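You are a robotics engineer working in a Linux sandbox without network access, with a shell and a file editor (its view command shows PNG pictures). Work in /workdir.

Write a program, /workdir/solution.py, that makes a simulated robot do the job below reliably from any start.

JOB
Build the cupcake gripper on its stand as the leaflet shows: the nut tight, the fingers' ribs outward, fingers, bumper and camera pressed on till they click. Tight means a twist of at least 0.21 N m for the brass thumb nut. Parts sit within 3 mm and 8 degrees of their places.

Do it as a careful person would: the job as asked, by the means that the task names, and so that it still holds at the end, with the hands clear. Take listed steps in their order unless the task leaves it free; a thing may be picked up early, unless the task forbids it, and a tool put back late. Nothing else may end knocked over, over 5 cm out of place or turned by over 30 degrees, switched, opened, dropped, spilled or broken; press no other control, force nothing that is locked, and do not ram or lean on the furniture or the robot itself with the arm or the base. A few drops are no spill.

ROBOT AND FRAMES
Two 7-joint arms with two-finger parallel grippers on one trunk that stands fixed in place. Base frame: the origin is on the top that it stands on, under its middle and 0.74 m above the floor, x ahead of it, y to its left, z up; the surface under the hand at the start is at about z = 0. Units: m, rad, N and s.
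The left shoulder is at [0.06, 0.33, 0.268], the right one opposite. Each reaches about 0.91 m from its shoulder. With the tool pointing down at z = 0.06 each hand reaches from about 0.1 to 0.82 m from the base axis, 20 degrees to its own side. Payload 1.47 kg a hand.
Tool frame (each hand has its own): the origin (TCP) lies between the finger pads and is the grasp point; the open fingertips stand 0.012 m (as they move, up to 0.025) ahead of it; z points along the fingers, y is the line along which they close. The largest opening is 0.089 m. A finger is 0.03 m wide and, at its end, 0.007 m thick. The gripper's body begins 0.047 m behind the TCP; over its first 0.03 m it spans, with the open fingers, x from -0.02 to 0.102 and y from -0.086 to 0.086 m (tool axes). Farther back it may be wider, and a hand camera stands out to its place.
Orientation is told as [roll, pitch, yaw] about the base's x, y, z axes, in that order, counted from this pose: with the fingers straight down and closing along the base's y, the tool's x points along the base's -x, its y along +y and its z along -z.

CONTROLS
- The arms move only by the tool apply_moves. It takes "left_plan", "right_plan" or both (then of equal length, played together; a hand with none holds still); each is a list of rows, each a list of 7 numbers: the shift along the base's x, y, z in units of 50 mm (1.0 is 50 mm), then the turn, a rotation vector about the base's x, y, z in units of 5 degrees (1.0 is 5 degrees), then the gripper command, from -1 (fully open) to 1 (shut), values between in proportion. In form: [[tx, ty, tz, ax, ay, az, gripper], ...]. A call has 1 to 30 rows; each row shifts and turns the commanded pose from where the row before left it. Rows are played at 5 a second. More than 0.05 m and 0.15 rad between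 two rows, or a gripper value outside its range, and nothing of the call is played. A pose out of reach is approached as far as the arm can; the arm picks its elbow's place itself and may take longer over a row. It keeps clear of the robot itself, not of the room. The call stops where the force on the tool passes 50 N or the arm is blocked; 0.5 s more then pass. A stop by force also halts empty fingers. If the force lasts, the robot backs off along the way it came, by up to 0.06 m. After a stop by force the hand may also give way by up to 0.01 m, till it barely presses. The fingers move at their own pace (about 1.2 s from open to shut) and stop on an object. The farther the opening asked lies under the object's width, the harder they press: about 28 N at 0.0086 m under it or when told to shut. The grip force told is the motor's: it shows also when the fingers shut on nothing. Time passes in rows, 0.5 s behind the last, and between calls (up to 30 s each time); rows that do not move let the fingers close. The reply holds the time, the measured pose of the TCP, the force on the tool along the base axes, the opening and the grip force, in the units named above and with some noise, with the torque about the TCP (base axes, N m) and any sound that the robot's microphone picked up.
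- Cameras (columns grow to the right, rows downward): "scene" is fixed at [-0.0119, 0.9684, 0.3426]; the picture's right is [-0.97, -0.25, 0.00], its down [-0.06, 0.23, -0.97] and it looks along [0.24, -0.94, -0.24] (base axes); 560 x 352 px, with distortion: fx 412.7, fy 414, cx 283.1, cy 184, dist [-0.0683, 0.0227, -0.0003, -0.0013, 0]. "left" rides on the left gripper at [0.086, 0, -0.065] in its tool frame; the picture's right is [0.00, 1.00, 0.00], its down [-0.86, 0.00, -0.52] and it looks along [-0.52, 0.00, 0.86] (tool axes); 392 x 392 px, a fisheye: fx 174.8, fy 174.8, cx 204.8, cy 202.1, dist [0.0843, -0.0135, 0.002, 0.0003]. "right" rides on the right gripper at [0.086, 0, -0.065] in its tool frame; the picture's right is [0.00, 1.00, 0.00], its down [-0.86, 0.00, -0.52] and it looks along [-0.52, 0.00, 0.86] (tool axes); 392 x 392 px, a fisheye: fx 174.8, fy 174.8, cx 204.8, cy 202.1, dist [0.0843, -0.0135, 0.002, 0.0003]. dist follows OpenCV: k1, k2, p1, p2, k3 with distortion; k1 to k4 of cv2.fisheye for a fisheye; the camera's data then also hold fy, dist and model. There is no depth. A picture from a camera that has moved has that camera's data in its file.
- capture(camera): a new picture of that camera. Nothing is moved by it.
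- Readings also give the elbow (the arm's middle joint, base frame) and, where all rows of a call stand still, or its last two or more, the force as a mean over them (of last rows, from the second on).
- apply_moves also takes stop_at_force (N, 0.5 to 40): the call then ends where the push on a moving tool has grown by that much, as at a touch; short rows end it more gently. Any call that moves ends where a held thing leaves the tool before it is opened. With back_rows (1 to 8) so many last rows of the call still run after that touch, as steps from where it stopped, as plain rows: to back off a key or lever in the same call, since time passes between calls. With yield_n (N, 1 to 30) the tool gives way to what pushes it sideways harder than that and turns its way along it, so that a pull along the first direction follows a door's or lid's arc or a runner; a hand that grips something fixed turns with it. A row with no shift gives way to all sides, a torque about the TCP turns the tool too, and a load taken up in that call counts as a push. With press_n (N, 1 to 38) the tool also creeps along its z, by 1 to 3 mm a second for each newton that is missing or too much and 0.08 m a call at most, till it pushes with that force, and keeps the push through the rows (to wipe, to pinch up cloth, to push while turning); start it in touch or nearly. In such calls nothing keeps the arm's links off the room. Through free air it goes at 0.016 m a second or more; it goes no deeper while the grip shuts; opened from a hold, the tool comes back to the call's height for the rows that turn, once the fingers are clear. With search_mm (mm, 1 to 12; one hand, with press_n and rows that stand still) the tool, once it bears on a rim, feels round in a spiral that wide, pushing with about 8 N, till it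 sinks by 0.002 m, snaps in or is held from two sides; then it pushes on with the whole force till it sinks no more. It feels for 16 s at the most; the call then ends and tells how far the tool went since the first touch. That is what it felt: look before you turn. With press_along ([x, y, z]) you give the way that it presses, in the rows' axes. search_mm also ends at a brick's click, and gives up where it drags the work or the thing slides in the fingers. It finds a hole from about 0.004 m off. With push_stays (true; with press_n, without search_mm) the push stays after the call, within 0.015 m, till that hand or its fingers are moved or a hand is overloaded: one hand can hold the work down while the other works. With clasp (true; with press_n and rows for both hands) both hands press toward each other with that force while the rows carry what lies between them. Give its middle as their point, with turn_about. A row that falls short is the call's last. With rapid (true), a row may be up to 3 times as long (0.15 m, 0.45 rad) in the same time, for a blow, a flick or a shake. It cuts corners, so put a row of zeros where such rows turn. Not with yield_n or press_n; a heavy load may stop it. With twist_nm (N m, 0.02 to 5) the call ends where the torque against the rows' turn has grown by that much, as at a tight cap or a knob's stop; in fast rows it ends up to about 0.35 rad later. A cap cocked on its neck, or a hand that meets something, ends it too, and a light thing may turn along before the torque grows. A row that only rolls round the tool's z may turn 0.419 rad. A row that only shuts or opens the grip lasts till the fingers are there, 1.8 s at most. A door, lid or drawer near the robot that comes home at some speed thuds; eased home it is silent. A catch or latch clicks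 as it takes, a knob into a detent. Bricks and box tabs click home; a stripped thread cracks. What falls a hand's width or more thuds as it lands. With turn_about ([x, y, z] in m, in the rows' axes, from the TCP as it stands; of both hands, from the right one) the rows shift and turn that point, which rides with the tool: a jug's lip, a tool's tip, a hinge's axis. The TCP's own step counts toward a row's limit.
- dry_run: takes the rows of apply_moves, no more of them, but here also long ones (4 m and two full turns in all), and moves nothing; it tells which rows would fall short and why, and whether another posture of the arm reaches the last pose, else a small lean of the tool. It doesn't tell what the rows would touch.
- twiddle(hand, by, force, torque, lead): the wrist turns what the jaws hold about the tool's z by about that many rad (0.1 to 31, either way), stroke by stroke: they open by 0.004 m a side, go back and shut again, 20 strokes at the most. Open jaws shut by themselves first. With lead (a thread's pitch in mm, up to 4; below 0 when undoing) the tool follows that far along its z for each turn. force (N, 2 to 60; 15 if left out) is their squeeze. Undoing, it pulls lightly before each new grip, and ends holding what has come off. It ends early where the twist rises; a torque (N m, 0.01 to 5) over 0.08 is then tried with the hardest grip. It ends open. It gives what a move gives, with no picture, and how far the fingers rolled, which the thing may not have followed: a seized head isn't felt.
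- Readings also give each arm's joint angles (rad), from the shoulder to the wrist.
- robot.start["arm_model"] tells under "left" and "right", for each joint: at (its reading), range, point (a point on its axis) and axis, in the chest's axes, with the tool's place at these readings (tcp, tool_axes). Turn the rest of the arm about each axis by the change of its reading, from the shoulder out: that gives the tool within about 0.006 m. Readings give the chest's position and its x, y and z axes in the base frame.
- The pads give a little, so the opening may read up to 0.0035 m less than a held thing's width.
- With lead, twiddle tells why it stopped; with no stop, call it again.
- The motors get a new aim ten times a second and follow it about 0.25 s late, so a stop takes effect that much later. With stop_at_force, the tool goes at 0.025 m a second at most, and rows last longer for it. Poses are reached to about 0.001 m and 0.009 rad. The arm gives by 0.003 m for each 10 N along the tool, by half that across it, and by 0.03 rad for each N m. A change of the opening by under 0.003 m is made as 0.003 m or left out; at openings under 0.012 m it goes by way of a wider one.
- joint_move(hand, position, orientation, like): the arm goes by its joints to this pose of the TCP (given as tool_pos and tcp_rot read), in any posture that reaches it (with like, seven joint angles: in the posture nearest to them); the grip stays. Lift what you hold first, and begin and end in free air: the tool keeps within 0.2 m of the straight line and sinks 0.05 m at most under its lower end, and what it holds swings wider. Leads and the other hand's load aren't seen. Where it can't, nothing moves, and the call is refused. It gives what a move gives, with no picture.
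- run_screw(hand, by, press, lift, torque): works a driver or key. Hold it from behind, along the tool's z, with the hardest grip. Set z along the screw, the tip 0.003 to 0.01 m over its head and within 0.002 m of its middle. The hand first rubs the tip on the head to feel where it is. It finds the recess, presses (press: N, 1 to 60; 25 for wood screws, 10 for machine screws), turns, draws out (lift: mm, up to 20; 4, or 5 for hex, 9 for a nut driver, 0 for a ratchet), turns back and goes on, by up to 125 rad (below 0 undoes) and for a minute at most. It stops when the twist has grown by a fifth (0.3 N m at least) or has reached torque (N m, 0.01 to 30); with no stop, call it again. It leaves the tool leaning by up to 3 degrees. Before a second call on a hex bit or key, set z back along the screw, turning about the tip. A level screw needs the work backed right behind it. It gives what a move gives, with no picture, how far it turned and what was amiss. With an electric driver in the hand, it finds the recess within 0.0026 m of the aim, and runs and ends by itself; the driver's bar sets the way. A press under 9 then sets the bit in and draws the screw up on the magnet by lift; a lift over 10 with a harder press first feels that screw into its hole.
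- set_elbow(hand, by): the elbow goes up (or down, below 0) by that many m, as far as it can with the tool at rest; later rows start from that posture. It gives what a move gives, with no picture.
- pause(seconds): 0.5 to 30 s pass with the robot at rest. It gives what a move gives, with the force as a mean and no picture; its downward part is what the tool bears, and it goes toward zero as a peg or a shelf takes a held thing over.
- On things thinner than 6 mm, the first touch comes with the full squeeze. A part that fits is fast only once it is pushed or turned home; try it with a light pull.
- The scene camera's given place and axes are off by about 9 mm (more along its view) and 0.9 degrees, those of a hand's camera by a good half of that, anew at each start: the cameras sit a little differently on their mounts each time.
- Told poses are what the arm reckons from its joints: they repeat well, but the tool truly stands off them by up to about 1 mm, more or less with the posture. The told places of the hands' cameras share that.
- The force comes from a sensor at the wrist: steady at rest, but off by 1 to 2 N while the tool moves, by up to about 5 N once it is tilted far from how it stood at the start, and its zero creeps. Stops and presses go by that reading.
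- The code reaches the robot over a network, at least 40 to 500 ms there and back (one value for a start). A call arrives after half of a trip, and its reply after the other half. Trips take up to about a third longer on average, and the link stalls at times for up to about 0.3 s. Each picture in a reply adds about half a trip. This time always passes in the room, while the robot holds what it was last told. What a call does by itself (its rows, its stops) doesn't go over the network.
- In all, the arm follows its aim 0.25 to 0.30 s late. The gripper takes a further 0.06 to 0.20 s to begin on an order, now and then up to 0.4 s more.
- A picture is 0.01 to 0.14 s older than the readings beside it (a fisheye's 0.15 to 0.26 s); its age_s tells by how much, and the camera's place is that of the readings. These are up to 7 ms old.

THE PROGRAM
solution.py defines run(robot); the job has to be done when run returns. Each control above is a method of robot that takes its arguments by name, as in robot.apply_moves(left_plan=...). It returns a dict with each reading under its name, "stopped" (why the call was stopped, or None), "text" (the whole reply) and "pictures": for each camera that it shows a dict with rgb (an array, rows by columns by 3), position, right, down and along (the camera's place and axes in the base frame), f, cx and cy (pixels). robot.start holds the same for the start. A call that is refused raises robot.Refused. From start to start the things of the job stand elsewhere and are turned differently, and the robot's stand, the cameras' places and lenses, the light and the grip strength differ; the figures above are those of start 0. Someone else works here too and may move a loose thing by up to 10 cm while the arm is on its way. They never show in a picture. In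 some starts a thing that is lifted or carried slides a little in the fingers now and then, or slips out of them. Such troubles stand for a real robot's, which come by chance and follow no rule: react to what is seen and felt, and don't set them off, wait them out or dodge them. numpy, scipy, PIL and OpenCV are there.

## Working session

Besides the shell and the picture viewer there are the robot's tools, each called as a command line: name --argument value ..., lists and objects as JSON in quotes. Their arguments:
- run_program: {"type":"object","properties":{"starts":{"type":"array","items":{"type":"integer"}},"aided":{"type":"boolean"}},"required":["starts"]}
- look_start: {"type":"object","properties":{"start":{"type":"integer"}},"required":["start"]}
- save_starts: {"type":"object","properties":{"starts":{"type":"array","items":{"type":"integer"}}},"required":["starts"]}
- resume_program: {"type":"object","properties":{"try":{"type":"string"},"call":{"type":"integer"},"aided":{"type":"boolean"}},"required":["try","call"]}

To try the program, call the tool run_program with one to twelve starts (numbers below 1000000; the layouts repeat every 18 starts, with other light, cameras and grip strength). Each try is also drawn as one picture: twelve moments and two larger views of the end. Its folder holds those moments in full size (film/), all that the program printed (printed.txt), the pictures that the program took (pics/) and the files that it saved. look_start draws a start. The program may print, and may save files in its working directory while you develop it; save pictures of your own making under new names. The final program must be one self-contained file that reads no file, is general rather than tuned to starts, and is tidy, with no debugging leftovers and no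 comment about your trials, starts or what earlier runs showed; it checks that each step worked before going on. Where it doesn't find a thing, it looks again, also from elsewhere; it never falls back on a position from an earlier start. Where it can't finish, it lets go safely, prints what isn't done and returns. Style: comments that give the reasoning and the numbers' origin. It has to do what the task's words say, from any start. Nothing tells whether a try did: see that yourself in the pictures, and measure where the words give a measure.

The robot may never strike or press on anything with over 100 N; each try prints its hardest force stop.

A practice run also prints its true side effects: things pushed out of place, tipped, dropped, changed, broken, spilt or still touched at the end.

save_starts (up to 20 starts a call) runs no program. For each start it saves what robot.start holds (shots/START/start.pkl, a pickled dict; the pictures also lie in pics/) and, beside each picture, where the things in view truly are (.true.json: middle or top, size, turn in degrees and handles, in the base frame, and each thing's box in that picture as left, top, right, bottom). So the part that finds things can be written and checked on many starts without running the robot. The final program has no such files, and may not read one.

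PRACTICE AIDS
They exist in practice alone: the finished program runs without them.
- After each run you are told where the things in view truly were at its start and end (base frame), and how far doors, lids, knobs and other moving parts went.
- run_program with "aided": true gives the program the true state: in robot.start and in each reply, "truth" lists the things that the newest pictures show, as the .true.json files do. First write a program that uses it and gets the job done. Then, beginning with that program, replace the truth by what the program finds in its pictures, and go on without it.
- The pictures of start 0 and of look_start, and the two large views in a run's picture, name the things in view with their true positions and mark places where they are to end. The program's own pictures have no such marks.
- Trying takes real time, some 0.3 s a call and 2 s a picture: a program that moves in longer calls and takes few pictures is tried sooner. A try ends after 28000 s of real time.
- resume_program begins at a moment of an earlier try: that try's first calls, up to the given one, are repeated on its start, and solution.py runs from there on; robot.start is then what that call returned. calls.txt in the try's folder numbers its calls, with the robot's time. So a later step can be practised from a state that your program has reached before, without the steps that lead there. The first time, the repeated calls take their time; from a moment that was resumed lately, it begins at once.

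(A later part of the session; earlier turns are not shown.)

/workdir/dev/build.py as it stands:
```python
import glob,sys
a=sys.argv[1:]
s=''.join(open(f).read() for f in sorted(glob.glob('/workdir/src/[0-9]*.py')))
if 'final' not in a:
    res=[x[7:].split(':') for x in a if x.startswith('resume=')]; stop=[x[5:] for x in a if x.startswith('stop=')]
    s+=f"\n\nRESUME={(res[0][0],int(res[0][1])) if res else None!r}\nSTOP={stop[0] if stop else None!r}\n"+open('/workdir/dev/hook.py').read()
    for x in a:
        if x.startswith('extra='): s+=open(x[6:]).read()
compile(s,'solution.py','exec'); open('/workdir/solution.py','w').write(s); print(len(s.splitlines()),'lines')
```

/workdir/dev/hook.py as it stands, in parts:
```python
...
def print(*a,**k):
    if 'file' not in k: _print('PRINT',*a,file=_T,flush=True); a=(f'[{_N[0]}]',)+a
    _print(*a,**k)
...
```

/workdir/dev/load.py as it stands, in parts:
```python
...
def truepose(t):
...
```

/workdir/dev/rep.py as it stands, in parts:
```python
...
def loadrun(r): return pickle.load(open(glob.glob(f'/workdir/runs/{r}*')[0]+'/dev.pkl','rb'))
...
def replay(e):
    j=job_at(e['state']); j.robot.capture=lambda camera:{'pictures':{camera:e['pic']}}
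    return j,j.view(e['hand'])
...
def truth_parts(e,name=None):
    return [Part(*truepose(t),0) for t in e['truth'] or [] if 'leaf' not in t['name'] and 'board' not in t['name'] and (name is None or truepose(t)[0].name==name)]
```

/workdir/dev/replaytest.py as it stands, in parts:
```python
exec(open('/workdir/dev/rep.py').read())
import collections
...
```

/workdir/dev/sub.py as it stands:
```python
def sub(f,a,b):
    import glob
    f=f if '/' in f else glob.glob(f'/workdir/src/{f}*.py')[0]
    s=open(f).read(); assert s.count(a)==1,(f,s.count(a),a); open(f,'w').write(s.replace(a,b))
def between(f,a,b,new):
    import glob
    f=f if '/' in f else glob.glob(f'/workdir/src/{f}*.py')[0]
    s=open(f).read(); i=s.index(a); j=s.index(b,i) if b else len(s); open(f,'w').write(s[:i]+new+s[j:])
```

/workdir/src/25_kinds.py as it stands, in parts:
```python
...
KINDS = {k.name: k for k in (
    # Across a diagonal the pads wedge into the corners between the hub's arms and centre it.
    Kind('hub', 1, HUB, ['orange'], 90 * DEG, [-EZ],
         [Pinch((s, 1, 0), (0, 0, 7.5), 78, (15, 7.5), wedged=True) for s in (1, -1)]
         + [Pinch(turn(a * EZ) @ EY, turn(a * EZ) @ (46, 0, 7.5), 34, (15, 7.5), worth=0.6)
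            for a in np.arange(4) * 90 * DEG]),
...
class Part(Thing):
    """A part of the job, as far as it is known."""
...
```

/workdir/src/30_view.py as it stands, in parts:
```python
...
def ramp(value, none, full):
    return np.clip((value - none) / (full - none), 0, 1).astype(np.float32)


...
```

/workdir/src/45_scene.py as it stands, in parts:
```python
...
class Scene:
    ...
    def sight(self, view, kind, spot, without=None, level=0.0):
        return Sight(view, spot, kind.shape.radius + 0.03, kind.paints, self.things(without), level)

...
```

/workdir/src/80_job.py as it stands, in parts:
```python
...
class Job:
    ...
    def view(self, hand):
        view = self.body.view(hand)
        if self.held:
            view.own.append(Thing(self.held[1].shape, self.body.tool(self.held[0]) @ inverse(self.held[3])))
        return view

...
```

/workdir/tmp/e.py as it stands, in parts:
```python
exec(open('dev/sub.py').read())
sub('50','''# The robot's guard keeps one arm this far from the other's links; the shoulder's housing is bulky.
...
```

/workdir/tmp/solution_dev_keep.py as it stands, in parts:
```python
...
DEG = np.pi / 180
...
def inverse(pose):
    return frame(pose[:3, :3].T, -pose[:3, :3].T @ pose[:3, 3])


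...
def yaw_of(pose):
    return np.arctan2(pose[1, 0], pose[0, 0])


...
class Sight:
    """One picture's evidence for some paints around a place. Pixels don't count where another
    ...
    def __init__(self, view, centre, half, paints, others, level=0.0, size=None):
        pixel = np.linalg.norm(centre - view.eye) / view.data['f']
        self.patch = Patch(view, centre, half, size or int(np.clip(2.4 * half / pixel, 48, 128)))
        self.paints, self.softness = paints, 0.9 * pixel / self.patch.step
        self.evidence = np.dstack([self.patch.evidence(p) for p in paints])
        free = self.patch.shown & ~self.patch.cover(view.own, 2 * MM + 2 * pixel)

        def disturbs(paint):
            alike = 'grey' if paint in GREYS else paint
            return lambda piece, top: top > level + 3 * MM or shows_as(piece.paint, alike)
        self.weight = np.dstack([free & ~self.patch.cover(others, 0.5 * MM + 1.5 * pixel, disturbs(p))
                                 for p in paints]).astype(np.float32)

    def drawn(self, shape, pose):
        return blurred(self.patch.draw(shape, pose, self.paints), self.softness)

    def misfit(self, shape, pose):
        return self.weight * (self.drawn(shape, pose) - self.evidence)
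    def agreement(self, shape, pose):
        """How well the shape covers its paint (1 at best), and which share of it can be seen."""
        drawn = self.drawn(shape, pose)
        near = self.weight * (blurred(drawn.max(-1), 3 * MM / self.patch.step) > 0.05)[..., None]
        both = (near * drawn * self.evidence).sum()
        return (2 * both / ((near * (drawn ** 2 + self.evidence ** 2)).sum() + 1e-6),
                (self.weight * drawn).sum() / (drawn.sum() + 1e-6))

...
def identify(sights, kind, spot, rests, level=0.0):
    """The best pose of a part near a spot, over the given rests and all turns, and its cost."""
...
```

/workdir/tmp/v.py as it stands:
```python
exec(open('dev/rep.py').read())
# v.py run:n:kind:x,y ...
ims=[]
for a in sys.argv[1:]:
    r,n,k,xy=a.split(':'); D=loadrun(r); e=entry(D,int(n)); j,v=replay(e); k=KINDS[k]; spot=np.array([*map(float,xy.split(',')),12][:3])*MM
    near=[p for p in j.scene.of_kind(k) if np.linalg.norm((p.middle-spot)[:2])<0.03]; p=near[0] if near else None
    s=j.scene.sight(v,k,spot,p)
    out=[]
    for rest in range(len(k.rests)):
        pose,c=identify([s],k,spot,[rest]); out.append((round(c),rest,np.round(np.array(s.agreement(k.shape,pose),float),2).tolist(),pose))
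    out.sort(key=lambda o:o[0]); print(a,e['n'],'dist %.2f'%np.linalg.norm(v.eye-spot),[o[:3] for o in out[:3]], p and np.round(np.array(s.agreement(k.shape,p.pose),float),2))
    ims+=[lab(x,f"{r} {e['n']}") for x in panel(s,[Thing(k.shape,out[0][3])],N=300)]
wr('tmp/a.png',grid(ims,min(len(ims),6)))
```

```bash
cd /workdir && export OMP_NUM_THREADS=1 && sed -i "s/if 'leaf' not in t\['name'\] and 'board' not in t\['name'\] and (name/if any(n in t['name'] for n in KINDS) and 'leaf' not in t['name'] and (name/" dev/rep.py
R="023_start33 023_start34 023_start35 023_start50 023_start41 023_start42 020_start19 020_start22 020_start27 020_start25"
(SRC=/workdir/bak/src_023 timeout 560 python3 dev/replaytest.py $R > tmp/old.txt 2>&1 &) ; timeout 560 python3 dev/replaytest.py $R > tmp/new.txt 2>&1; sleep 5; echo OLD; grep -v "start3[45]" tmp/old.txt | cut -c1-110; echo NEW; cut -c1-110 tmp/new.txt; python3 tmp/v.py 023_start29:93:mount:220,-256 023_start29:95:mount:220,-256 023_start31:385:camera:234,-3
```

```text
OLD
023_start33 105 mount@[-5.3, -178.8, 11.7] y-16 r1 d0.22 err 25.7 ang 115 True
023_start33 269 mount@[308.6, 54.3, 19.0] y60 r0 d0.18 err 4.2 ang 0 True
023_start33 319 mount@[309.3, 55.0, 19.0] y60 r0 d0.17 err 4.6 ang 0 True
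023_start33 372 mount@[309.3, 55.6, 19.0] y60 r0 d0.17 err 4.0 ang 0 True
023_start50 263 mount@[381.0, -19.7, 11.8] y-49 r3 d0.20 err 7.3 ang 90 True
023_start50 267 mount@[380.9, -20.4, 11.8] y-48 r3 d0.17 err 7.4 ang 90 True
023_start50 281 mount@[380.5, 38.7, 11.8] y-59 r3 d0.17 err 7.6 ang 90 True
023_start50 292 mount@[381.9, 41.0, 11.7] y-63 r3 d0.18 err 7.3 ang 90 True
023_start50 295 mount@[382.0, 40.9, 11.8] y-63 r3 d0.18 err 7.3 ang 90 True
023_start50 309 mount@[380.6, 99.9, 19.0] y-150 r0 d0.20 err 0.1 ang 0 False
023_start41 50 mount@[376.3, 347.8, 19.0] y170 r0 d0.20 err 4.6 ang 14 True
020_start22 294 finger@[212.7, -469.9, 11.2] y-154 r2 d0.20 err 5.6 ang 2 True
020_start27 50 hub@[195.9, 196.6, 7.5] y46 r0 d0.17 err 36.9 ang 1 True
020_start27 74 mount@[262.6, 73.7, 19.0] y101 r0 d0.18 err 6.2 ang 0 True
020_start27 76 mount@[262.7, 74.5, 19.0] y103 r0 d0.18 err 5.5 ang 2 True
020_start27 126 mount@[34.5, -150.9, 19.0] y125 r0 d0.20 err 4.4 ang 12 True
020_start27 577 finger@[529.3, -118.3, 11.2] y123 r2 d0.20 err 3.6 ang 84 True
020_start27 587 finger@[532.5, -118.3, 11.2] y124 r2 d0.16 err 4.1 ang 83 True
020_start25 49 mount@[878.0, -53.9, 19.0] y119 r0 d0.15 err 5.1 ang 14 True
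020_start25 103 camera@[544.4, 47.9, 12.0] y-5 r1 d0.22 err 5.4 ang 0 True
020_start25 340 finger@[467.9, -119.7, 11.2] y-177 r2 d0.19 err 4.1 ang 3 True
hub 21 [ 1.2  2.3 30.3]
mount 159 [ 1.6 28.2 40.2]
nut 19 [0.7 2.1 2.6]
disc 20 [0.7 1.7 2.1]
camera 69 [1.3 6.7 9.6]
finger 180 [1.2 2.2 4.1]
bumper 25 [1.4 2.4 2.7]
NEW
023_start33 269 mount@[308.6, 54.3, 19.0] y60 r0 d0.18 err 4.2 ang 0 True
023_start33 273 mount@[308.6, 54.5, 19.0] y60 r0 d0.17 err 4.0 ang 0 True
023_start33 323 mount@[309.3, 55.2, 19.0] y60 r0 d0.17 err 4.4 ang 0 True
023_start33 372 mount@[309.2, 55.7, 19.0] y60 r0 d0.17 err 4.0 ang 0 True
023_start35 276 mount@[295.0, 299.2, 19.0] y176 r0 d0.16 err 49.9 ang 146 True
023_start50 263 mount@[381.0, -19.7, 11.8] y-49 r3 d0.20 err 7.3 ang 90 True
023_start50 267 mount@[384.6, -16.5, 19.0] y-45 r0 d0.17 err 4.3 ang 6 True
023_start50 281 mount@[380.5, 38.7, 11.8] y-59 r3 d0.17 err 7.6 ang 90 True
023_start50 292 mount@[381.9, 41.0, 11.7] y-63 r3 d0.18 err 7.3 ang 90 True
023_start50 295 mount@[381.9, 40.9, 11.8] y-63 r3 d0.18 err 7.3 ang 90 True
023_start50 309 mount@[380.6, 99.9, 19.0] y-150 r0 d0.20 err 0.1 ang 0 False
023_start41 50 mount@[376.3, 347.8, 19.0] y170 r0 d0.20 err 4.6 ang 14 True
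023_start42 159 mount@[339.9, 140.2, 19.0] y-60 r0 d0.17 err 1.7 ang 90 True
023_start42 170 mount@[339.3, 139.8, 19.0] y-60 r0 d0.17 err 2.0 ang 90 True
020_start22 294 finger@[212.7, -469.9, 11.2] y-154 r2 d0.20 err 5.6 ang 2 True
020_start27 50 hub@[195.9, 196.6, 7.5] y46 r0 d0.17 err 36.9 ang 1 True
020_start27 74 mount@[262.6, 73.7, 19.0] y101 r0 d0.18 err 6.2 ang 0 True
020_start27 76 mount@[262.6, 74.0, 19.0] y102 r0 d0.18 err 5.8 ang 1 True
020_start27 126 mount@[34.5, -150.9, 19.0] y125 r0 d0.20 err 4.4 ang 12 True
020_start27 577 finger@[529.3, -118.3, 11.2] y123 r2 d0.20 err 3.6 ang 84 True
020_start27 587 finger@[530.7, -118.5, 11.2] y123 r2 d0.16 err 3.4 ang 84 True
020_start25 49 mount@[878.0, -53.9, 19.0] y119 r0 d0.15 err 5.1 ang 14 True
020_start25 340 finger@[467.9, -119.7, 11.2] y-177 r2 d0.19 err 4.1 ang 3 True
hub 21 [ 1.2  2.2 30.3]
mount 160 [1.6 3.9 7.4]
nut 19 [0.7 1.9 2.4]
disc 20 [0.7 1.9 2. ]
camera 69 [0.8 2.1 3. ]
finger 180 [1.2 2.  3.7]
bumper 25 [1.3 2.3 2.3]
023_start29:93:mount:220,-256 93 dist 0.18 [(124, 2, [0.92, 1.0]), (126, 0, [0.92, 1.0]), (185, 5, [0.9, 1.0])] [0.86 1.  ]
023_start29:95:mount:220,-256 95 dist 0.18 [(120, 2, [0.93, 1.0]), (121, 0, [0.93, 1.0]), (180, 5, [0.9, 1.0])] [0.92 1.  ]
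023_start31:385:camera:234,-3 385 dist 0.21 [(209, 1, [0.91, 1.0]), (508, 2, [0.83, 0.63]), (603, 0, [0.78, 0.64])] [0.87 1.  ]
```

View /workdir/tmp/a.png

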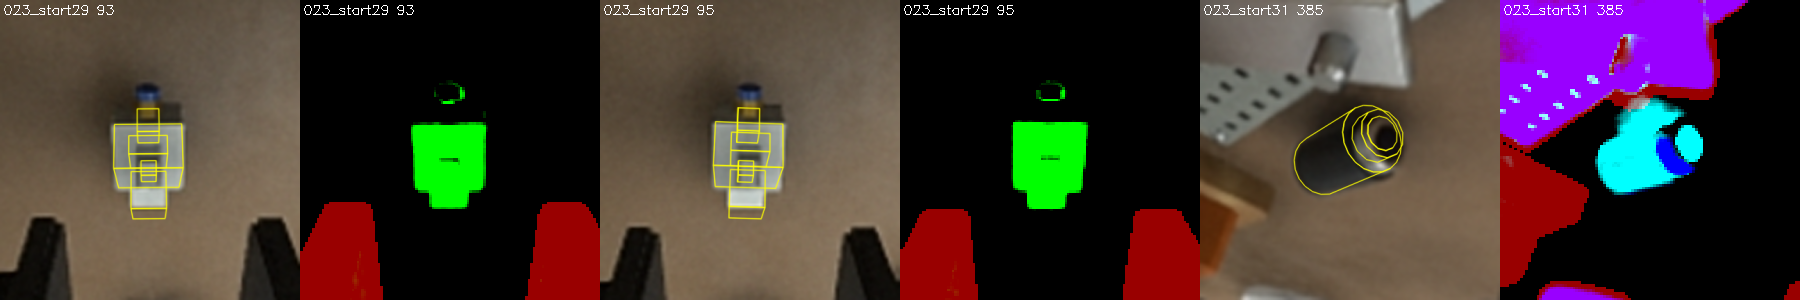

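```bash
cd /workdir && export OMP_NUM_THREADS=1 && cat > tmp/collect.py <<'E'
exec(open('/workdir/dev/rep.py').read())
out=[]
for d in sorted(glob.glob('runs/020*')+glob.glob('runs/023*')):
    D=loadrun(d[5:]); cnt={}
    for e in D['log']:
        st=e['state']
        if st['stand'] is None or st['held'] or not e['truth'] or np.allclose(st['body']['correction']['left'],np.eye(4)): continue
        eye=np.array(e['pic']['position']); al=np.array(e['pic']['along'])
        for t in e['truth']:
            if not any(n in t['name'] for n in KINDS) or 'leaf' in t['name']: continue
            c=np.array(t['centre']); r=c-eye
            if c[2]<0.045 and np.linalg.norm(r)<0.21 and r@al>0.6*np.linalg.norm(r):
                key=(t['name'],*np.round(c,2)); cnt[key]=cnt.get(key,0)+1
                if cnt[key]<=2: out.append((d[5:],e,t))
pickle.dump(out,open('tmp/close.pkl','wb')); import collections; print(collections.Counter(t['name'] for _,_,t in out))
E
python3 tmp/collect.py; cat > tmp/mt.py <<'E'
exec(open('/workdir/dev/rep.py').read())
S=[s for s in pickle.load(open('tmp/close.pkl','rb')) if sys.argv[1] in s[2]['name'] and s[2]['tilt']<10]
old=Sight.__init__; PAR=[None]
def init(s,view,centre,half,paints,others,level=0.0,size=None):
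    old(s,view,centre,half,paints,others,level,size)
    if PAR[0]:
        a,b,f=PAR[0]; light=(s.patch.rgb/view.table).mean(-1); sh=ramp(light/np.median(light),a,b)
        s.weight=s.weight*(1-f*sh[...,None]*(1-s.evidence))
Sight.__init__=init
V=[]
for r,e,t in S:
    j,v=replay(e); k,P=truepose(t); tp=Part(k,P,0); j.scene.parts=[p for p in j.scene.parts if np.linalg.norm(p.middle-tp.middle)>0.035]; V.append((r,e['n'],j,v,tp))
for PAR[0] in eval(sys.argv[2]):
    E=[];M=[];W=0
    for r,n,j,v,tp in V:
        s=j.scene.sight(v,tp.kind,tp.middle)
        if s.agreement(tp.shape,tp.pose)[1]<0.4: continue
        pose,c=identify([s],tp.kind,tp.middle,[0]); d=(inverse(tp.pose)@pose); a=abs(yaw_of(d))/DEG
        W+=a>20; E.append([abs(d[0,3])*1000,abs(d[1,3])*1000,a]); M.append(s.agreement(tp.shape,pose)[0])
    print(PAR[0],len(E),'wrong',W,np.percentile(E,[50,90,97],axis=0).T.round(1).tolist(),np.percentile(M,[2,10,50]).round(2),flush=True)
E
(python3 tmp/mt.py mount "[None,(0.8,0.6,0.7),(0.8,0.6,1)]" &  python3 tmp/mt.py mount "[(0.95,0.75,0.7),(0.95,0.75,1),(0.9,0.7,0.85)]"; wait)
```

```text
Counter({'blue finger': 298, 'white finger mount': 188, 'black camera': 83, 'orange cross hub': 43, 'red clamp disc': 40, 'green palm bumper': 40, 'brass thumb nut': 39})
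None 178 wrong 6 [[0.9, 2.5, 10.8], [0.6, 1.7, 5.6], [0.4, 2.1, 30.8]] [0.82 0.94 0.97]
(0.95, 0.75, 0.7) 177 wrong 3 [[0.7, 1.8, 2.3], [0.6, 1.4, 2.1], [0.4, 1.8, 4.0]] [0.86 0.96 0.97]
(0.8, 0.6, 0.7) 178 wrong 5 [[0.8, 2.0, 5.7], [0.5, 1.4, 2.4], [0.4, 1.7, 7.9]] [0.85 0.96 0.97]
(0.95, 0.75, 1) 175 wrong 2 [[0.6, 1.7, 2.3], [0.5, 1.4, 1.9], [0.5, 1.8, 5.5]] [0.95 0.96 0.98]
(0.8, 0.6, 1) 176 wrong 3 [[0.7, 1.7, 2.6], [0.6, 1.4, 1.9], [0.4, 1.8, 5.2]] [0.93 0.96 0.97]
(0.9, 0.7, 0.85) 176 wrong 1 [[0.7, 1.7, 2.3], [0.6, 1.4, 1.9], [0.4, 1.8, 3.7]] [0.92 0.96 0.97]
```

```bash
cd /workdir && export OMP_NUM_THREADS=1 && sed -i "s/ and s\[2\]\['tilt'\]<10\]/ and 'mount' not in s[2]['name']][:110]/; s/tp.middle,\[0\]); d=(inverse(tp.pose)@pose); a=abs(yaw_of(d))\/DEG/tp.middle,[0] if tp.pose[2,2]>0.9 else tp.kind.usual); d=Thing(tp.shape,pose).middle-tp.middle; a=0 if tp.kind.period==0 else np.linalg.norm(rotation_between(tp.kind.twin(pose,tp.pose),tp.pose))\/DEG/; s/\[abs(d\[0,3\])\*1000,abs(d\[1,3\])\*1000,a\]/[np.linalg.norm(d)*1000,a]/; s/print(PAR/print(sys.argv[1],PAR/" tmp/mt.py; P="[None,(0.9,0.7,0.85)]"; ( (for k in nut bumper disc hub camera; do python3 tmp/mt.py $k "$P"; done) &  python3 tmp/mt.py finger "$P"; wait)
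```

```text
nut None 39 wrong 0 [[1.0, 1.7, 2.2], [0.0, 0.0, 0.0]] [0.91 0.94 0.96]
nut (0.9, 0.7, 0.85) 39 wrong 0 [[1.3, 2.4, 2.7], [0.0, 0.0, 0.0]] [0.93 0.96 0.99]
bumper None 40 wrong 0 [[1.5, 2.4, 2.6], [0.0, 0.0, 0.0]] [0.93 0.96 0.97]
bumper (0.9, 0.7, 0.85) 40 wrong 0 [[2.7, 4.1, 5.8], [0.0, 0.0, 0.0]] [0.94 0.98 0.99]
disc None 39 wrong 0 [[0.8, 1.9, 2.2], [0.0, 0.0, 0.0]] [0.98 0.99 0.99]
disc (0.9, 0.7, 0.85) 39 wrong 0 [[0.9, 2.0, 2.9], [0.0, 0.0, 0.0]] [0.98 0.99 1.  ]
hub None 43 wrong 0 [[1.2, 2.4, 3.3], [0.3, 0.7, 0.7]] [0.94 0.94 0.96]
hub (0.9, 0.7, 0.85) 43 wrong 0 [[1.4, 2.9, 3.5], [0.3, 0.7, 0.7]] [0.98 0.98 0.99]
camera None 83 wrong 0 [[1.1, 2.7, 3.8], [0.0, 0.0, 0.0]] [0.87 0.89 0.95]
camera (0.9, 0.7, 0.85) 83 wrong 0 [[1.3, 2.3, 3.5], [0.0, 0.0, 0.0]] [0.91 0.95 0.97]
finger None 110 wrong 2 [[1.3, 2.3, 2.8], [1.8, 2.7, 4.0]] [0.95 0.96 0.98]
finger (0.9, 0.7, 0.85) 110 wrong 1 [[1.4, 2.8, 3.7], [1.8, 2.9, 3.8]] [0.95 0.97 0.98]
```

```bash
cd /workdir && export OMP_NUM_THREADS=1 && python3 - <<'E'
exec(open('dev/sub.py').read())
sub('35','''                                 for p in paints]).astype(np.float32)
''','''                                 for p in paints]).astype(np.float32)
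        if 'white' in paints and level == 0:
            # A white face in shade looks just like a shadow on the table, so dark pixels hardly count.
            light = self.patch.rgb.mean(-1, keepdims=True)
            self.weight *= 1 - 0.85 * ramp(light / (np.median(light) + 1e-3), 0.9, 0.7) * (1 - self.evidence)
''')
E
python3 dev/build.py
```

```text
2222 lines
```

run_program --starts '[34,35,36,37,38,39,43,44,45,46,47,48]' --aided true

```text
start 34: the program ran to its end; ended at 1295 s after 659 calls; force stops 0; side effects: none; picture: runs/024_start34/film.png
truly, at the start (base frame, m): orange cross hub middle [0.447, 0.127, 0.008], turned -170.0 degrees; white finger mount middle [0.188, 0.138, 0.019], turned -18.0 degrees; white finger mount middle [0.138, 0.016, 0.019], turned 88.0 degrees; white finger mount middle [0.337, 0.22, 0.019], turned -100.0 degrees; white finger mount middle [0.186, -0.247, 0.019], turned -95.0 degrees; red clamp disc middle [0.245, -0.433, 0.005], turned 115.0 degrees; brass thumb nut middle [0.434, -0.335, 0.008], turned -132.0 degrees; green palm bumper middle [0.165, -0.341, 0.009], turned 14.0 degrees; black camera middle [0.302, -0.287, 0.012], turned -103.0 degrees; blue finger middle [0.367, -0.473, 0.011], turned 89.0 degrees; blue finger middle [0.441, -0.188, 0.011], turned -11.0 degrees; blue finger middle [0.156, -0.138, 0.011], turned -174.0 degrees; blue finger middle [0.356, -0.358, 0.011], turned 8.0 degrees; cupcake gripper leaflet middle [0.59, -0.182, 0.133], turned -90.0 degrees; parts board middle [0.25, 0.055, 0.008], turned -90.0 degrees
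truly, at the end (base frame, m): orange cross hub middle [0.34, -0.18, 0.074], turned 180.0 degrees; white finger mount middle [0.34, -0.139, 0.087], turned 90.0 degrees; white finger mount middle [0.381, -0.18, 0.087], turned 1.0 degrees; white finger mount middle [0.299, -0.179, 0.087], turned 179.0 degrees; white finger mount middle [0.339, -0.222, 0.087], turned -90.0 degrees; red clamp disc middle [0.34, -0.18, 0.091], turned -143.0 degrees; brass thumb nut middle [0.34, -0.18, 0.104], turned -132.0 degrees; green palm bumper middle [0.34, -0.18, 0.123], turned 28.0 degrees; black camera middle [0.284, -0.236, 0.062], turned -117.0 degrees; blue finger middle [0.298, -0.179, 0.136], turned 180.0 degrees; blue finger middle [0.382, -0.18, 0.136], turned 0.0 degrees; blue finger middle [0.339, -0.222, 0.136], turned -90.0 degrees; blue finger middle [0.34, -0.138, 0.136], turned 90.0 degrees
[292] Trying again: the arm fell short.
[358] Trying again: the finger is not where it was.
[653] The gripper is built.
[659] calls 659 pics 85 cpu 75

start 35: the program ran to its end; ended at 1294 s after 543 calls; force stops 0; side effects: none; picture: runs/024_start35/film.png
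truly, at the start (base frame, m): orange cross hub middle [0.346, 0.283, 0.008], turned -117.0 degrees; white finger mount middle [0.075, 0.142, 0.019], turned -25.0 degrees; white finger mount middle [0.344, 0.423, 0.019], turned 31.0 degrees; white finger mount middle [0.138, 0.185, 0.019], turned 93.0 degrees; white finger mount middle [0.103, 0.433, 0.019], turned 29.0 degrees; red clamp disc middle [0.355, -0.122, 0.005], turned -151.0 degrees; brass thumb nut middle [0.229, 0.002, 0.008], turned -169.0 degrees; green palm bumper middle [0.2, -0.061, 0.009], turned 157.0 degrees; black camera middle [0.016, -0.122, 0.012], turned -158.0 degrees; blue finger middle [0.262, -0.212, 0.011], turned 63.0 degrees; blue finger middle [0.123, -0.054, 0.011], turned -56.0 degrees; blue finger middle [0.418, 0.032, 0.011], turned -1.0 degrees; blue finger middle [0.301, -0.021, 0.011], turned -18.0 degrees; cupcake gripper leaflet middle [0.559, 0.12, 0.133], turned -90.0 degrees; parts board middle [0.2, 0.355, 0.008], turned -90.0 degrees
truly, at the end (base frame, m): orange cross hub middle [0.29, 0.12, 0.074], turned -90.0 degrees; white finger mount middle [0.29, 0.079, 0.087], turned -90.0 degrees; white finger mount middle [0.331, 0.121, 0.087], turned 1.0 degrees; white finger mount middle [0.248, 0.119, 0.087], turned -180.0 degrees; white finger mount middle [0.289, 0.162, 0.087], turned 90.0 degrees; red clamp disc middle [0.29, 0.121, 0.091], turned -136.0 degrees; brass thumb nut middle [0.29, 0.12, 0.104], turned 108.0 degrees; green palm bumper middle [0.29, 0.12, 0.123], turned 171.0 degrees; black camera middle [0.234, 0.064, 0.062], turned -20.0 degrees; blue finger middle [0.248, 0.119, 0.136], turned -180.0 degrees; blue finger middle [0.289, 0.163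, 0.136], turned 91.0 degrees; blue finger middle [0.332, 0.121, 0.136], turned 1.0 degrees; blue finger middle [0.29, 0.078, 0.136], turned -90.0 degrees
[104] Trying again: the mount is not where it was.
[536] The gripper is built.
[542] calls 542 pics 78 cpu 71

start 36: the program ran to its end; ended at 1240 s after 596 calls; force stops 0; side effects: none; picture: runs/024_start36/film.png
truly, at the start (base frame, m): orange cross hub middle [0.393, 0.222, 0.008], turned 82.0 degrees; white finger mount middle [0.118, 0.465, 0.019], turned -123.0 degrees; white finger mount middle [0.351, 0.345, 0.019], turned 111.0 degrees; white finger mount middle [0.454, 0.088, 0.019], turned 90.0 degrees; white finger mount middle [0.196, 0.14, 0.019], turned 57.0 degrees; red clamp disc middle [0.116, -0.035, 0.005], turned -21.0 degrees; brass thumb nut middle [0.506, -0.17, 0.008], turned 98.0 degrees; green palm bumper middle [0.423, -0.167, 0.009], turned 175.0 degrees; black camera middle [0.429, -0.019, 0.012], turned -115.0 degrees; blue finger middle [0.129, 0.041, 0.011], turned -88.0 degrees; blue finger middle [0.351, -0.359, 0.011], turned 60.0 degrees; blue finger middle [0.33, -0.051, 0.011], turned -160.0 degrees; blue finger middle [0.216, -0.102, 0.011], turned 107.0 degrees; cupcake gripper leaflet middle [0.608, 0.083, 0.133], turned -90.0 degrees; parts board middle [0.25, 0.305, 0.008], turned -90.0 degrees
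truly, at the end (base frame, m): orange cross hub middle [0.34, 0.07, 0.074], turned 90.0 degrees; white finger mount middle [0.341, 0.028, 0.087], turned -90.0 degrees; white finger mount middle [0.299, 0.069, 0.087], turned -180.0 degrees; white finger mount middle [0.34, 0.111, 0.087], turned 90.0 degrees; white finger mount middle [0.382, 0.07, 0.087], turned 0.0 degrees; red clamp disc middle [0.34, 0.07, 0.091], turned 21.0 degrees; brass thumb nut middle [0.34, 0.07, 0.104], turned 102.0 degrees; green palm bumper middle [0.34, 0.07, 0.123], turned -168.0 degrees; black camera middle [0.284, 0.014, 0.062], turned -17.0 degrees; blue finger middle [0.383, 0.07, 0.136], turned 0.0 degrees; blue finger middle [0.34, 0.112, 0.136], turned 91.0 degrees; blue finger middle [0.341, 0.027, 0.136], turned -90.0 degrees; blue finger middle [0.299, 0.069, 0.136], turned -180.0 degrees
[93] Trying again: the mount is not where it was.
[591] The gripper is built.
[596] calls 596 pics 88 cpu 69

start 37: the program ran to its end; ended at 1213 s after 592 calls; force stops 0; side effects: none; picture: runs/024_start37/film.png
truly, at the start (base frame, m): orange cross hub middle [0.39, 0.084, 0.008], turned 6.0 degrees; white finger mount middle [0.297, 0.208, 0.02], turned 164.0 degrees; white finger mount middle [0.111, 0.196, 0.019], turned -23.0 degrees; white finger mount middle [0.138, 0.065, 0.019], turned -90.0 degrees; white finger mount middle [0.341, -0.189, 0.019], turned 126.0 degrees; red clamp disc middle [0.183, -0.14, 0.005], turned 10.0 degrees; brass thumb nut middle [0.278, -0.353, 0.008], turned -50.0 degrees; green palm bumper middle [0.363, -0.363, 0.009], turned 161.0 degrees; black camera middle [0.479, -0.053, 0.012], turned 155.0 degrees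; blue finger middle [0.221, -0.002, 0.011], turned 57.0 degrees; blue finger middle [0.331, -0.255, 0.011], turned 74.0 degrees; blue finger middle [0.209, -0.489, 0.011], turned -79.0 degrees; blue finger middle [0.429, -0.388, 0.011], turned 157.0 degrees; cupcake gripper leaflet middle [0.603, -0.077, 0.133], turned -91.0 degrees; parts board middle [0.25, 0.155, 0.008], turned -90.0 degrees
truly, at the end (base frame, m): orange cross hub middle [0.34, -0.08, 0.074], turned 0.0 degrees; white finger mount middle [0.298, -0.081, 0.087], turned -180.0 degrees; white finger mount middle [0.34, -0.122, 0.087], turned -90.0 degrees; white finger mount middle [0.34, -0.038, 0.087], turned 90.0 degrees; red clamp disc middle [0.34, -0.08, 0.091], turned 26.0 degrees; brass thumb nut middle [0.34, -0.08, 0.104], turned -79.0 degrees; green palm bumper middle [0.34, -0.08, 0.123], turned -154.0 degrees; black camera middle [0.284, -0.136, 0.062], turned 61.0 degrees; blue finger middle [0.34, -0.122, 0.136], turned -90.0 degrees; blue finger middle [0.382, -0.08, 0.136], turned 0.0 degrees; blue finger middle [0.34, -0.037, 0.136], turned 90.0 degrees; blue finger middle [0.297, -0.081, 0.136], turned -180.0 degrees
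[587] The gripper is built.
[592] calls 592 pics 83 cpu 67

start 38: the program ran to its end; ended at 1214 s after 629 calls; force stops 0; side effects: none; picture: runs/024_start38/film.png
truly, at the start (base frame, m): orange cross hub middle [0.431, 0.274, 0.008], turned 174.0 degrees; white finger mount middle [0.167, 0.207, 0.019], turned 114.0 degrees; white finger mount middle [0.143, 0.018, 0.019], turned 32.0 degrees; white finger mount middle [0.36, -0.123, 0.019], turned -173.0 degrees; white finger mount middle [0.396, 0.146, 0.019], turned 39.0 degrees; red clamp disc middle [0.273, -0.138, 0.005], turned 85.0 degrees; brass thumb nut middle [0.418, -0.353, 0.008], turned 144.0 degrees; green palm bumper middle [0.371, -0.175, 0.009], turned -104.0 degrees; black camera middle [0.396, -0.47, 0.012], turned -48.0 degrees; blue finger middle [0.186, -0.277, 0.011], turned 52.0 degrees; blue finger middle [0.365, -0.257, 0.011], turned -151.0 degrees; blue finger middle [0.458, -0.02, 0.011], turned -20.0 degrees; blue finger middle [0.125, -0.16, 0.011], turned 117.0 degrees; cupcake gripper leaflet middle [0.607, -0.035, 0.133], turned -91.0 degrees; parts board middle [0.25, 0.205, 0.008], turned -90.0 degrees
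truly, at the end (base frame, m): orange cross hub middle [0.34, -0.03, 0.074], turned -180.0 degrees; white finger mount middle [0.298, -0.03, 0.087], turned -180.0 degrees; white finger mount middle [0.339, 0.012, 0.087], turned 90.0 degrees; white finger mount middle [0.34, -0.072, 0.087], turned -90.0 degrees; white finger mount middle [0.381, -0.03, 0.087], turned 0.0 degrees; red clamp disc middle [0.34, -0.03, 0.091], turned 129.0 degrees; brass thumb nut middle [0.34, -0.03, 0.104], turned 152.0 degrees; green palm bumper middle [0.34, -0.03, 0.123], turned -89.0 degrees; black camera middle [0.284, -0.086, 0.062], turned 111.0 degrees; blue finger middle [0.339, 0.013, 0.136], turned 90.0 degrees; blue finger middle [0.297, -0.03, 0.136], turned 180.0 degrees; blue finger middle [0.34, -0.073, 0.136], turned -90.0 degrees; blue finger middle [0.382, -0.03, 0.136], turned 0.0 degrees
[182] Trying again: the mount is not where it was.
[215] Trying again: the mount has slid by 5 mm in the jaws.
[624] The gripper is built.
[629] calls 629 pics 86 cpu 63

start 39: the program ran to its end; ended at 1267 s after 639 calls; force stops 0; side effects: none; picture: runs/024_start39/film.png
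truly, at the start (base frame, m): orange cross hub middle [0.407, 0.241, 0.008], turned 105.0 degrees; white finger mount middle [0.266, 0.167, 0.019], turned 22.0 degrees; white finger mount middle [0.41, 0.389, 0.019], turned -117.0 degrees; white finger mount middle [0.104, 0.133, 0.019], turned -178.0 degrees; white finger mount middle [0.18, 0.076, 0.019], turned -159.0 degrees; red clamp disc middle [0.248, -0.075, 0.005], turned 20.0 degrees; brass thumb nut middle [0.424, -0.03, 0.008], turned 177.0 degrees; green palm bumper middle [0.123, -0.016, 0.009], turned 80.0 degrees; black camera middle [0.224, 0.014, 0.012], turned -171.0 degrees; blue finger middle [0.212, -0.158, 0.011], turned 64.0 degrees; blue finger middle [0.436, -0.142, 0.011], turned -111.0 degrees; blue finger middle [0.458, 0.069, 0.011], turned -42.0 degrees; blue finger middle [0.34, -0.078, 0.011], turned -179.0 degrees; cupcake gripper leaflet middle [0.609, 0.07, 0.133], turned -90.0 degrees; parts board middle [0.25, 0.305, 0.008], turned -90.0 degrees
truly, at the end (base frame, m): orange cross hub middle [0.34, 0.07, 0.074], turned 90.0 degrees; white finger mount middle [0.382, 0.07, 0.087], turned 0.0 degrees; white finger mount middle [0.34, 0.029, 0.087], turned -90.0 degrees; white finger mount middle [0.34, 0.112, 0.087], turned 90.0 degrees; white finger mount middle [0.299, 0.071, 0.087], turned -180.0 degrees; red clamp disc middle [0.339, 0.07, 0.091], turned 33.0 degrees; brass thumb nut middle [0.34, 0.07, 0.104], turned 171.0 degrees; green palm bumper middle [0.34, 0.07, 0.123], turned 99.0 degrees; black camera middle [0.284, 0.014, 0.062], turned -83.0 degrees; blue finger middle [0.34, 0.113, 0.136], turned 90.0 degrees; blue finger middle [0.383, 0.07, 0.136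], turned 0.0 degrees; blue finger middle [0.34, 0.028, 0.136], turned -90.0 degrees; blue finger middle [0.298, 0.071, 0.136], turned 180.0 degrees
[141] Trying again: the mount is no longer held as it was.
[158] Trying again: the jaws shut to 0.0 mm on the mount.
[631] The gripper is built.
[638] calls 638 pics 94 cpu 85

start 43: the program ran to its end; ended at 1321 s after 702 calls; force stops 0; side effects: none; picture: runs/024_start43/film.png
truly, at the start (base frame, m): orange cross hub middle [0.731, -0.082, 0.008], turned 177.0 degrees; white finger mount middle [0.874, -0.057, 0.019], turned 133.0 degrees; white finger mount middle [0.664, 0.115, 0.019], turned -169.0 degrees; white finger mount middle [0.616, 0.053, 0.019], turned 16.0 degrees; white finger mount middle [0.588, 0.158, 0.019], turned -153.0 degrees; red clamp disc middle [0.419, 0.008, 0.005], turned 18.0 degrees; brass thumb nut middle [0.36, 0.133, 0.008], turned -32.0 degrees; green palm bumper middle [0.231, 0.116, 0.009], turned 93.0 degrees; black camera middle [0.54, 0.051, 0.012], turned -2.0 degrees; blue finger middle [0.569, -0.139, 0.011], turned -84.0 degrees; blue finger middle [0.493, 0.102, 0.011], turned -119.0 degrees; blue finger middle [0.271, -0.202, 0.011], turned 47.0 degrees; blue finger middle [0.469, -0.123, 0.011], turned -174.0 degrees; cupcake gripper leaflet middle [0.623, -0.301, 0.133], turned 180.0 degrees
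truly, at the end (base frame, m): orange cross hub middle [0.57, -0.04, 0.074], turned 179.0 degrees; white finger mount middle [0.57, -0.082, 0.087], turned -91.0 degrees; white finger mount middle [0.611, -0.041, 0.087], turned -1.0 degrees; white finger mount middle [0.571, 0.001, 0.087], turned 89.0 degrees; red clamp disc middle [0.57, -0.04, 0.091], turned 3.0 degrees; brass thumb nut middle [0.57, -0.04, 0.104], turned -82.0 degrees; green palm bumper middle [0.57, -0.04, 0.123], turned 47.0 degrees; black camera middle [0.514, 0.016, 0.062], turned 94.0 degrees; blue finger middle [0.528, -0.04, 0.136], turned 179.0 degrees; blue finger middle [0.612, -0.041, 0.136], turned -1.0 degrees; blue finger middle [0.57, -0.083, 0.136], turned -91.0 degrees; blue finger middle [0.571, 0.002, 0.136], turned 89.0 degrees
[184] Trying again: the left arm stopped on its way: stopped (left hand): the held thing left the tool; the commanded pose is now the measured one.
[196] Trying again: the mount is not where it was.
[205] Trying again: the jaws shut to 16.5 mm on the mount.
[208] Trying again: the mount is not where it was.
[211] Trying again: the mount is not where it was.
[214] Trying again: the mount is not where it was.
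[217] Trying again: the mount is not where it was.
[220] Trying again: the mount is not where it was.
[230] Trying again: the left arm stopped on its way: stopped (left hand): the held thing left the tool; the commanded pose is now the measured one.
[242] Trying again: the mount is not where it was.
[245] Trying again: the mount is not where it was.
[248] Trying again: the mount is not where it was.
[251] Trying again: the mount is not where it was.
[254] Trying again: the mount is not where it was.
[256] Trying again: the mount is not where it was.
[261] Trying again: the mount is not where it was.
[431] Trying again: the finger is not where it was.
[475] Trying again: the right arm stopped on its way: stopped (right hand): the held thing left the tool; the commanded pose is now the measured one.
[695] The gripper is built.
[702] calls 702 pics 104 cpu 100

start 44: the program ran to its end; ended at 1319 s after 638 calls; force stops 0; side effects: none; picture: runs/024_start44/film.png
truly, at the start (base frame, m): orange cross hub middle [0.366, 0.316, 0.008], turned 178.0 degrees; white finger mount middle [0.073, 0.132, 0.019], turned -53.0 degrees; white finger mount middle [0.15, 0.468, 0.019], turned 101.0 degrees; white finger mount middle [0.222, -0.015, 0.019], turned -172.0 degrees; white finger mount middle [0.243, 0.09, 0.019], turned 20.0 degrees; red clamp disc middle [0.178, -0.134, 0.005], turned -101.0 degrees; brass thumb nut middle [0.407, -0.382, 0.008], turned 25.0 degrees; green palm bumper middle [0.248, -0.308, 0.009], turned -167.0 degrees; black camera middle [0.088, -0.117, 0.012], turned -69.0 degrees; blue finger middle [0.302, -0.187, 0.011], turned 121.0 degrees; blue finger middle [0.38, -0.277, 0.011], turned -26.0 degrees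; blue finger middle [0.339, -0.069, 0.011], turned -70.0 degrees; blue finger middle [0.467, -0.189, 0.011], turned 23.0 degrees; cupcake gripper leaflet middle [0.609, 0.07, 0.133], turned -90.0 degrees; parts board middle [0.25, 0.305, 0.008], turned -90.0 degrees
truly, at the end (base frame, m): orange cross hub middle [0.34, 0.07, 0.074], turned -180.0 degrees; white finger mount middle [0.34, 0.029, 0.087], turned -90.0 degrees; white finger mount middle [0.339, 0.111, 0.087], turned 91.0 degrees; white finger mount middle [0.298, 0.07, 0.087], turned -179.0 degrees; white finger mount middle [0.381, 0.071, 0.087], turned 1.0 degrees; red clamp disc middle [0.34, 0.07, 0.091], turned -67.0 degrees; brass thumb nut middle [0.34, 0.07, 0.104], turned 59.0 degrees; green palm bumper middle [0.34, 0.07, 0.123], turned -152.0 degrees; black camera middle [0.284, 0.014, 0.062], turned -97.0 degrees; blue finger middle [0.382, 0.071, 0.136], turned 0.0 degrees; blue finger middle [0.339, 0.112, 0.136], turned 91.0 degrees; blue finger middle [0.34, 0.028, 0.136], turned -90.0 degrees; blue finger middle [0.297, 0.07, 0.136], turned -179.0 degrees
[174] Trying again: the mount is not where it was.
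[176] Trying again: the mount is not where it was.
[178] Trying again: the mount is not where it was.
[219] Trying again: the mount is not where it was.
[222] Trying again: the mount is not where it was.
[632] The gripper is built.
[637] calls 637 pics 94 cpu 95

start 45: the program ran to its end; ended at 1193 s after 613 calls; force stops 0; side effects: none; picture: runs/024_start45/film.png
truly, at the start (base frame, m): orange cross hub middle [0.199, 0.186, 0.008], turned -43.0 degrees; white finger mount middle [0.128, -0.112, 0.019], turned 130.0 degrees; white finger mount middle [0.091, 0.15, 0.019], turned 161.0 degrees; white finger mount middle [0.039, -0.151, 0.019], turned 113.0 degrees; white finger mount middle [0.26, 0.079, 0.019], turned 101.0 degrees; red clamp disc middle [0.266, -0.226, 0.005], turned -180.0 degrees; brass thumb nut middle [0.398, 0.035, 0.008], turned 6.0 degrees; green palm bumper middle [0.443, -0.355, 0.009], turned 12.0 degrees; black camera middle [0.383, -0.289, 0.012], turned 21.0 degrees; blue finger middle [0.212, -0.122, 0.011], turned -146.0 degrees; blue finger middle [0.36, -0.155, 0.011], turned 124.0 degrees; blue finger middle [0.426, -0.08, 0.011], turned 129.0 degrees; blue finger middle [0.527, -0.206, 0.011], turned 116.0 degrees; cupcake gripper leaflet middle [0.487, 0.162, 0.133], turned -45.0 degrees
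truly, at the end (base frame, m): orange cross hub middle [0.297, -0.028, 0.074], turned -45.0 degrees; white finger mount middle [0.268, 0.002, 0.087], turned 134.0 degrees; white finger mount middle [0.268, -0.056, 0.087], turned -135.0 degrees; white finger mount middle [0.327, -0.058, 0.087], turned -45.0 degrees; white finger mount middle [0.327, 0.001, 0.087], turned 45.0 degrees; red clamp disc middle [0.297, -0.028, 0.091], turned -180.0 degrees; brass thumb nut middle [0.297, -0.028, 0.104], turned -69.0 degrees; green palm bumper middle [0.297, -0.028, 0.123], turned 71.0 degrees; black camera middle [0.297, -0.107, 0.062], turned 57.0 degrees; blue finger middle [0.328, 0.002, 0.136], turned 45.0 degrees; blue finger middle [0.267, -0.057, 0.136], turned -136.0 degrees; blue finger middle [0.327, -0.058, 0.136], turned -45.0 degrees; blue finger middle [0.268, 0.003, 0.136], turned 135.0 degrees
[170] Trying again: the mount has slid by 5 mm in the jaws.
[212] Trying again: the disc is no longer held as it was.
[260] Trying again: the jaws shut to 0.0 mm on the nut.
[606] The gripper is built.
[612] calls 612 pics 84 cpu 71

start 46: the program ran to its end; ended at 1254 s after 645 calls; force stops 0; side effects: none; picture: runs/024_start46/film.png
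truly, at the start (base frame, m): orange cross hub middle [0.73, -0.107, 0.008], turned 162.0 degrees; white finger mount middle [0.675, 0.125, 0.019], turned 172.0 degrees; white finger mount middle [0.9, -0.154, 0.019], turned 87.0 degrees; white finger mount middle [0.46, -0.061, 0.019], turned 77.0 degrees; white finger mount middle [0.818, 0.188, 0.019], turned -7.0 degrees; red clamp disc middle [0.19, -0.291, 0.005], turned 53.0 degrees; brass thumb nut middle [0.382, 0.079, 0.008], turned 57.0 degrees; green palm bumper middle [0.334, -0.143, 0.009], turned 175.0 degrees; black camera middle [0.341, -0.059, 0.012], turned -174.0 degrees; blue finger middle [0.502, 0.236, 0.011], turned -59.0 degrees; blue finger middle [0.143, -0.07, 0.011], turned 17.0 degrees; blue finger middle [0.233, -0.017, 0.011], turned 35.0 degrees; blue finger middle [0.396, -0.036, 0.011], turned -177.0 degrees; cupcake gripper leaflet middle [0.572, -0.312, 0.133], turned -180.0 degrees
truly, at the end (base frame, m): orange cross hub middle [0.57, -0.04, 0.074], turned 178.0 degrees; white finger mount middle [0.572, 0.001, 0.087], turned 89.0 degrees; white finger mount middle [0.569, -0.082, 0.087], turned -91.0 degrees; white finger mount middle [0.529, -0.04, 0.087], turned 178.0 degrees; white finger mount middle [0.612, -0.041, 0.087], turned -1.0 degrees; red clamp disc middle [0.569, -0.04, 0.091], turned 43.0 degrees; brass thumb nut middle [0.57, -0.04, 0.104], turned 2.0 degrees; green palm bumper middle [0.57, -0.04, 0.123], turned -169.0 degrees; black camera middle [0.514, 0.016, 0.062], turned 55.0 degrees; blue finger middle [0.613, -0.041, 0.136], turned -2.0 degrees; blue finger middle [0.528, -0.04, 0.136], turned 179.0 degrees; blue finger middle [0.569, -0.083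, 0.136], turned -91.0 degrees; blue finger middle [0.572, 0.002, 0.136], turned 88.0 degrees
[109] Trying again: the mount has slid by 5 mm in the jaws.
[290] Trying again: the left arm stopped on its way: stopped in row 5 (left hand): the arm was blocked (arm near the other arm); the commanded pose is now the measured one.
[295] Trying again: the left arm stopped on its way: stopped (left hand): the arm was blocked (arm near the other arm); the commanded pose is now the measured one.
[616] Trying again: the camera is not where it was.
[637] The gripper is built.
[644] calls 644 pics 87 cpu 82

start 47: the program ran to its end; ended at 2188 s after 1009 calls; force stops 0; side effects: none; picture: runs/024_start47/film.png
truly, at the start (base frame, m): orange cross hub middle [0.161, 0.173, 0.008], turned 51.0 degrees; white finger mount middle [-0.092, 0.079, 0.019], turned -14.0 degrees; white finger mount middle [0.13, -0.069, 0.019], turned -108.0 degrees; white finger mount middle [0.129, -0.162, 0.019], turned -62.0 degrees; white finger mount middle [0.184, -0.035, 0.019], turned -53.0 degrees; red clamp disc middle [0.337, -0.066, 0.005], turned 100.0 degrees; brass thumb nut middle [0.66, -0.021, 0.008], turned 98.0 degrees; green palm bumper middle [0.338, -0.223, 0.009], turned 27.0 degrees; black camera middle [0.443, -0.193, 0.012], turned 23.0 degrees; blue finger middle [0.221, -0.121, 0.011], turned 169.0 degrees; blue finger middle [0.561, -0.159, 0.011], turned -48.0 degrees; blue finger middle [0.454, -0.364, 0.011], turned -27.0 degrees; blue finger middle [0.414, -0.008, 0.011], turned -49.0 degrees; cupcake gripper leaflet middle [0.452, 0.197, 0.133], turned -45.0 degrees
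truly, at the end (base frame, m): orange cross hub middle [0.262, 0.008, 0.073], turned 45.0 degrees; white finger mount middle [0.233, 0.037, 0.087], turned 135.0 degrees; white finger mount middle [0.232, -0.022, 0.087], turned -137.0 degrees; white finger mount middle [0.291, 0.036, 0.087], turned 45.0 degrees; white finger mount middle [0.291, -0.022, 0.087], turned -45.0 degrees; red clamp disc middle [0.262, 0.007, 0.091], turned 101.0 degrees; brass thumb nut middle [0.262, 0.007, 0.104], turned 55.0 degrees; green palm bumper middle [0.262, 0.007, 0.123], turned 27.0 degrees; black camera middle [0.262, -0.072, 0.062], turned 30.0 degrees; blue finger middle [0.292, -0.023, 0.136], turned -46.0 degrees; blue finger middle [0.292, 0.037, 0.136], turned 45.0 degrees; blue finger middle [0.232, 0.038, 0.136], turned 135.0 degrees; blue finger middle [0.232, -0.023, 0.137], turned -138.0 degrees
[181] Trying again: the mount is not where it was.
[200] Trying again: the mount is not where it was.
[216] Trying again: the mount is not where it was.
[245] Trying again: the mount has slipped out.
[267] Trying again: the mount is not where it was.
[446] Trying again: the left arm stopped on its way: stopped (left hand): the held thing left the tool; the commanded pose is now the measured one.
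[748] Trying again: the finger has slid by 5 mm in the jaws.
[867] Trying again: no untried grip is left for the finger.
[902] Trying again: the finger is not where it was.
[1004] The gripper is built.
[1009] calls 1009 pics 157 cpu 374

start 48: the program ran to its end; ended at 3732 s after 1809 calls; force stops 0; side effects: none; picture: runs/024_start48/film.png
truly, at the start (base frame, m): orange cross hub middle [0.495, 0.158, 0.008], turned 102.0 degrees; white finger mount middle [0.49, 0.488, 0.019], turned -155.0 degrees; white finger mount middle [0.374, 0.328, 0.019], turned -97.0 degrees; white finger mount middle [0.692, 0.242, 0.019], turned 170.0 degrees; white finger mount middle [0.282, 0.031, 0.019], turned -127.0 degrees; red clamp disc middle [0.297, 0.175, 0.005], turned 33.0 degrees; brass thumb nut middle [0.232, 0.246, 0.008], turned -56.0 degrees; green palm bumper middle [0.216, 0.107, 0.009], turned -168.0 degrees; black camera middle [0.2, -0.23, 0.012], turned 80.0 degrees; blue finger middle [0.33, -0.027, 0.011], turned -158.0 degrees; blue finger middle [0.022, 0.188, 0.011], turned 106.0 degrees; blue finger middle [0.017, -0.131, 0.011], turned -112.0 degrees; blue finger middle [0.209, -0.074, 0.011], turned 28.0 degrees; parts board middle [0.463, 0.322, 0.008], turned -135.0 degrees; cupcake gripper leaflet middle [0.551, -0.098, 0.133], turned -135.0 degrees
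truly, at the end (base frame, m): orange cross hub middle [0.36, 0.092, 0.074], turned 136.0 degrees; white finger mount middle [0.331, 0.121, 0.087], turned 136.0 degrees; white finger mount middle [0.692, 0.242, 0.019], turned 170.0 degrees; red clamp disc middle [0.297, 0.175, 0.005], turned 33.0 degrees; brass thumb nut middle [0.232, 0.246, 0.008], turned -56.0 degrees; green palm bumper middle [0.216, 0.107, 0.009], turned -168.0 degrees; black camera middle [0.2, -0.23, 0.012], turned 80.0 degrees; blue finger middle [0.33, -0.027, 0.011], turned -158.0 degrees; blue finger middle [0.022, 0.188, 0.011], turned 106.0 degrees; blue finger middle [0.017, -0.131, 0.011], turned -112.0 degrees; blue finger middle [0.209, -0.074, 0.011], turned 28.0 degrees
[128] Trying again: the mount is no longer held as it was.
[356] Trying again: the mount is not where it was.
[535] Trying again: the mount is not where it was.
[708] Trying again: the mount is not where it was.
[756] Trying again: the mount is not where it was.
[760] Trying again: the mount is not where it was.
[762] Trying again: the mount is not where it was.
[765] Trying again: the mount is not where it was.
[768] Trying again: the mount is not where it was.
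[913] Trying again: the mount is not where it was.
[942] Trying again: the mount is not where it was.
[945] Trying again: the mount is not where it was.
[1173] Trying again: the mount is not where it was.
[1175] Trying again: the mount is not where it was.
[1252] Trying again: the jaws shut to 0.0 mm on the mount.
[1262] Trying again: the mount is not where it was.
[1366] Trying again: the mount is not where it was.
[1380] Trying again: the mount is not where it was.
[1597] Trying again: the mount is not where it was.
[1704] Trying again: the mount is not where it was.
[1806] Trying again: the mount is not where it was.
[1806] Not finished: the mount would not go into its place.
[1809] calls 1809 pics 338 cpu 953
```

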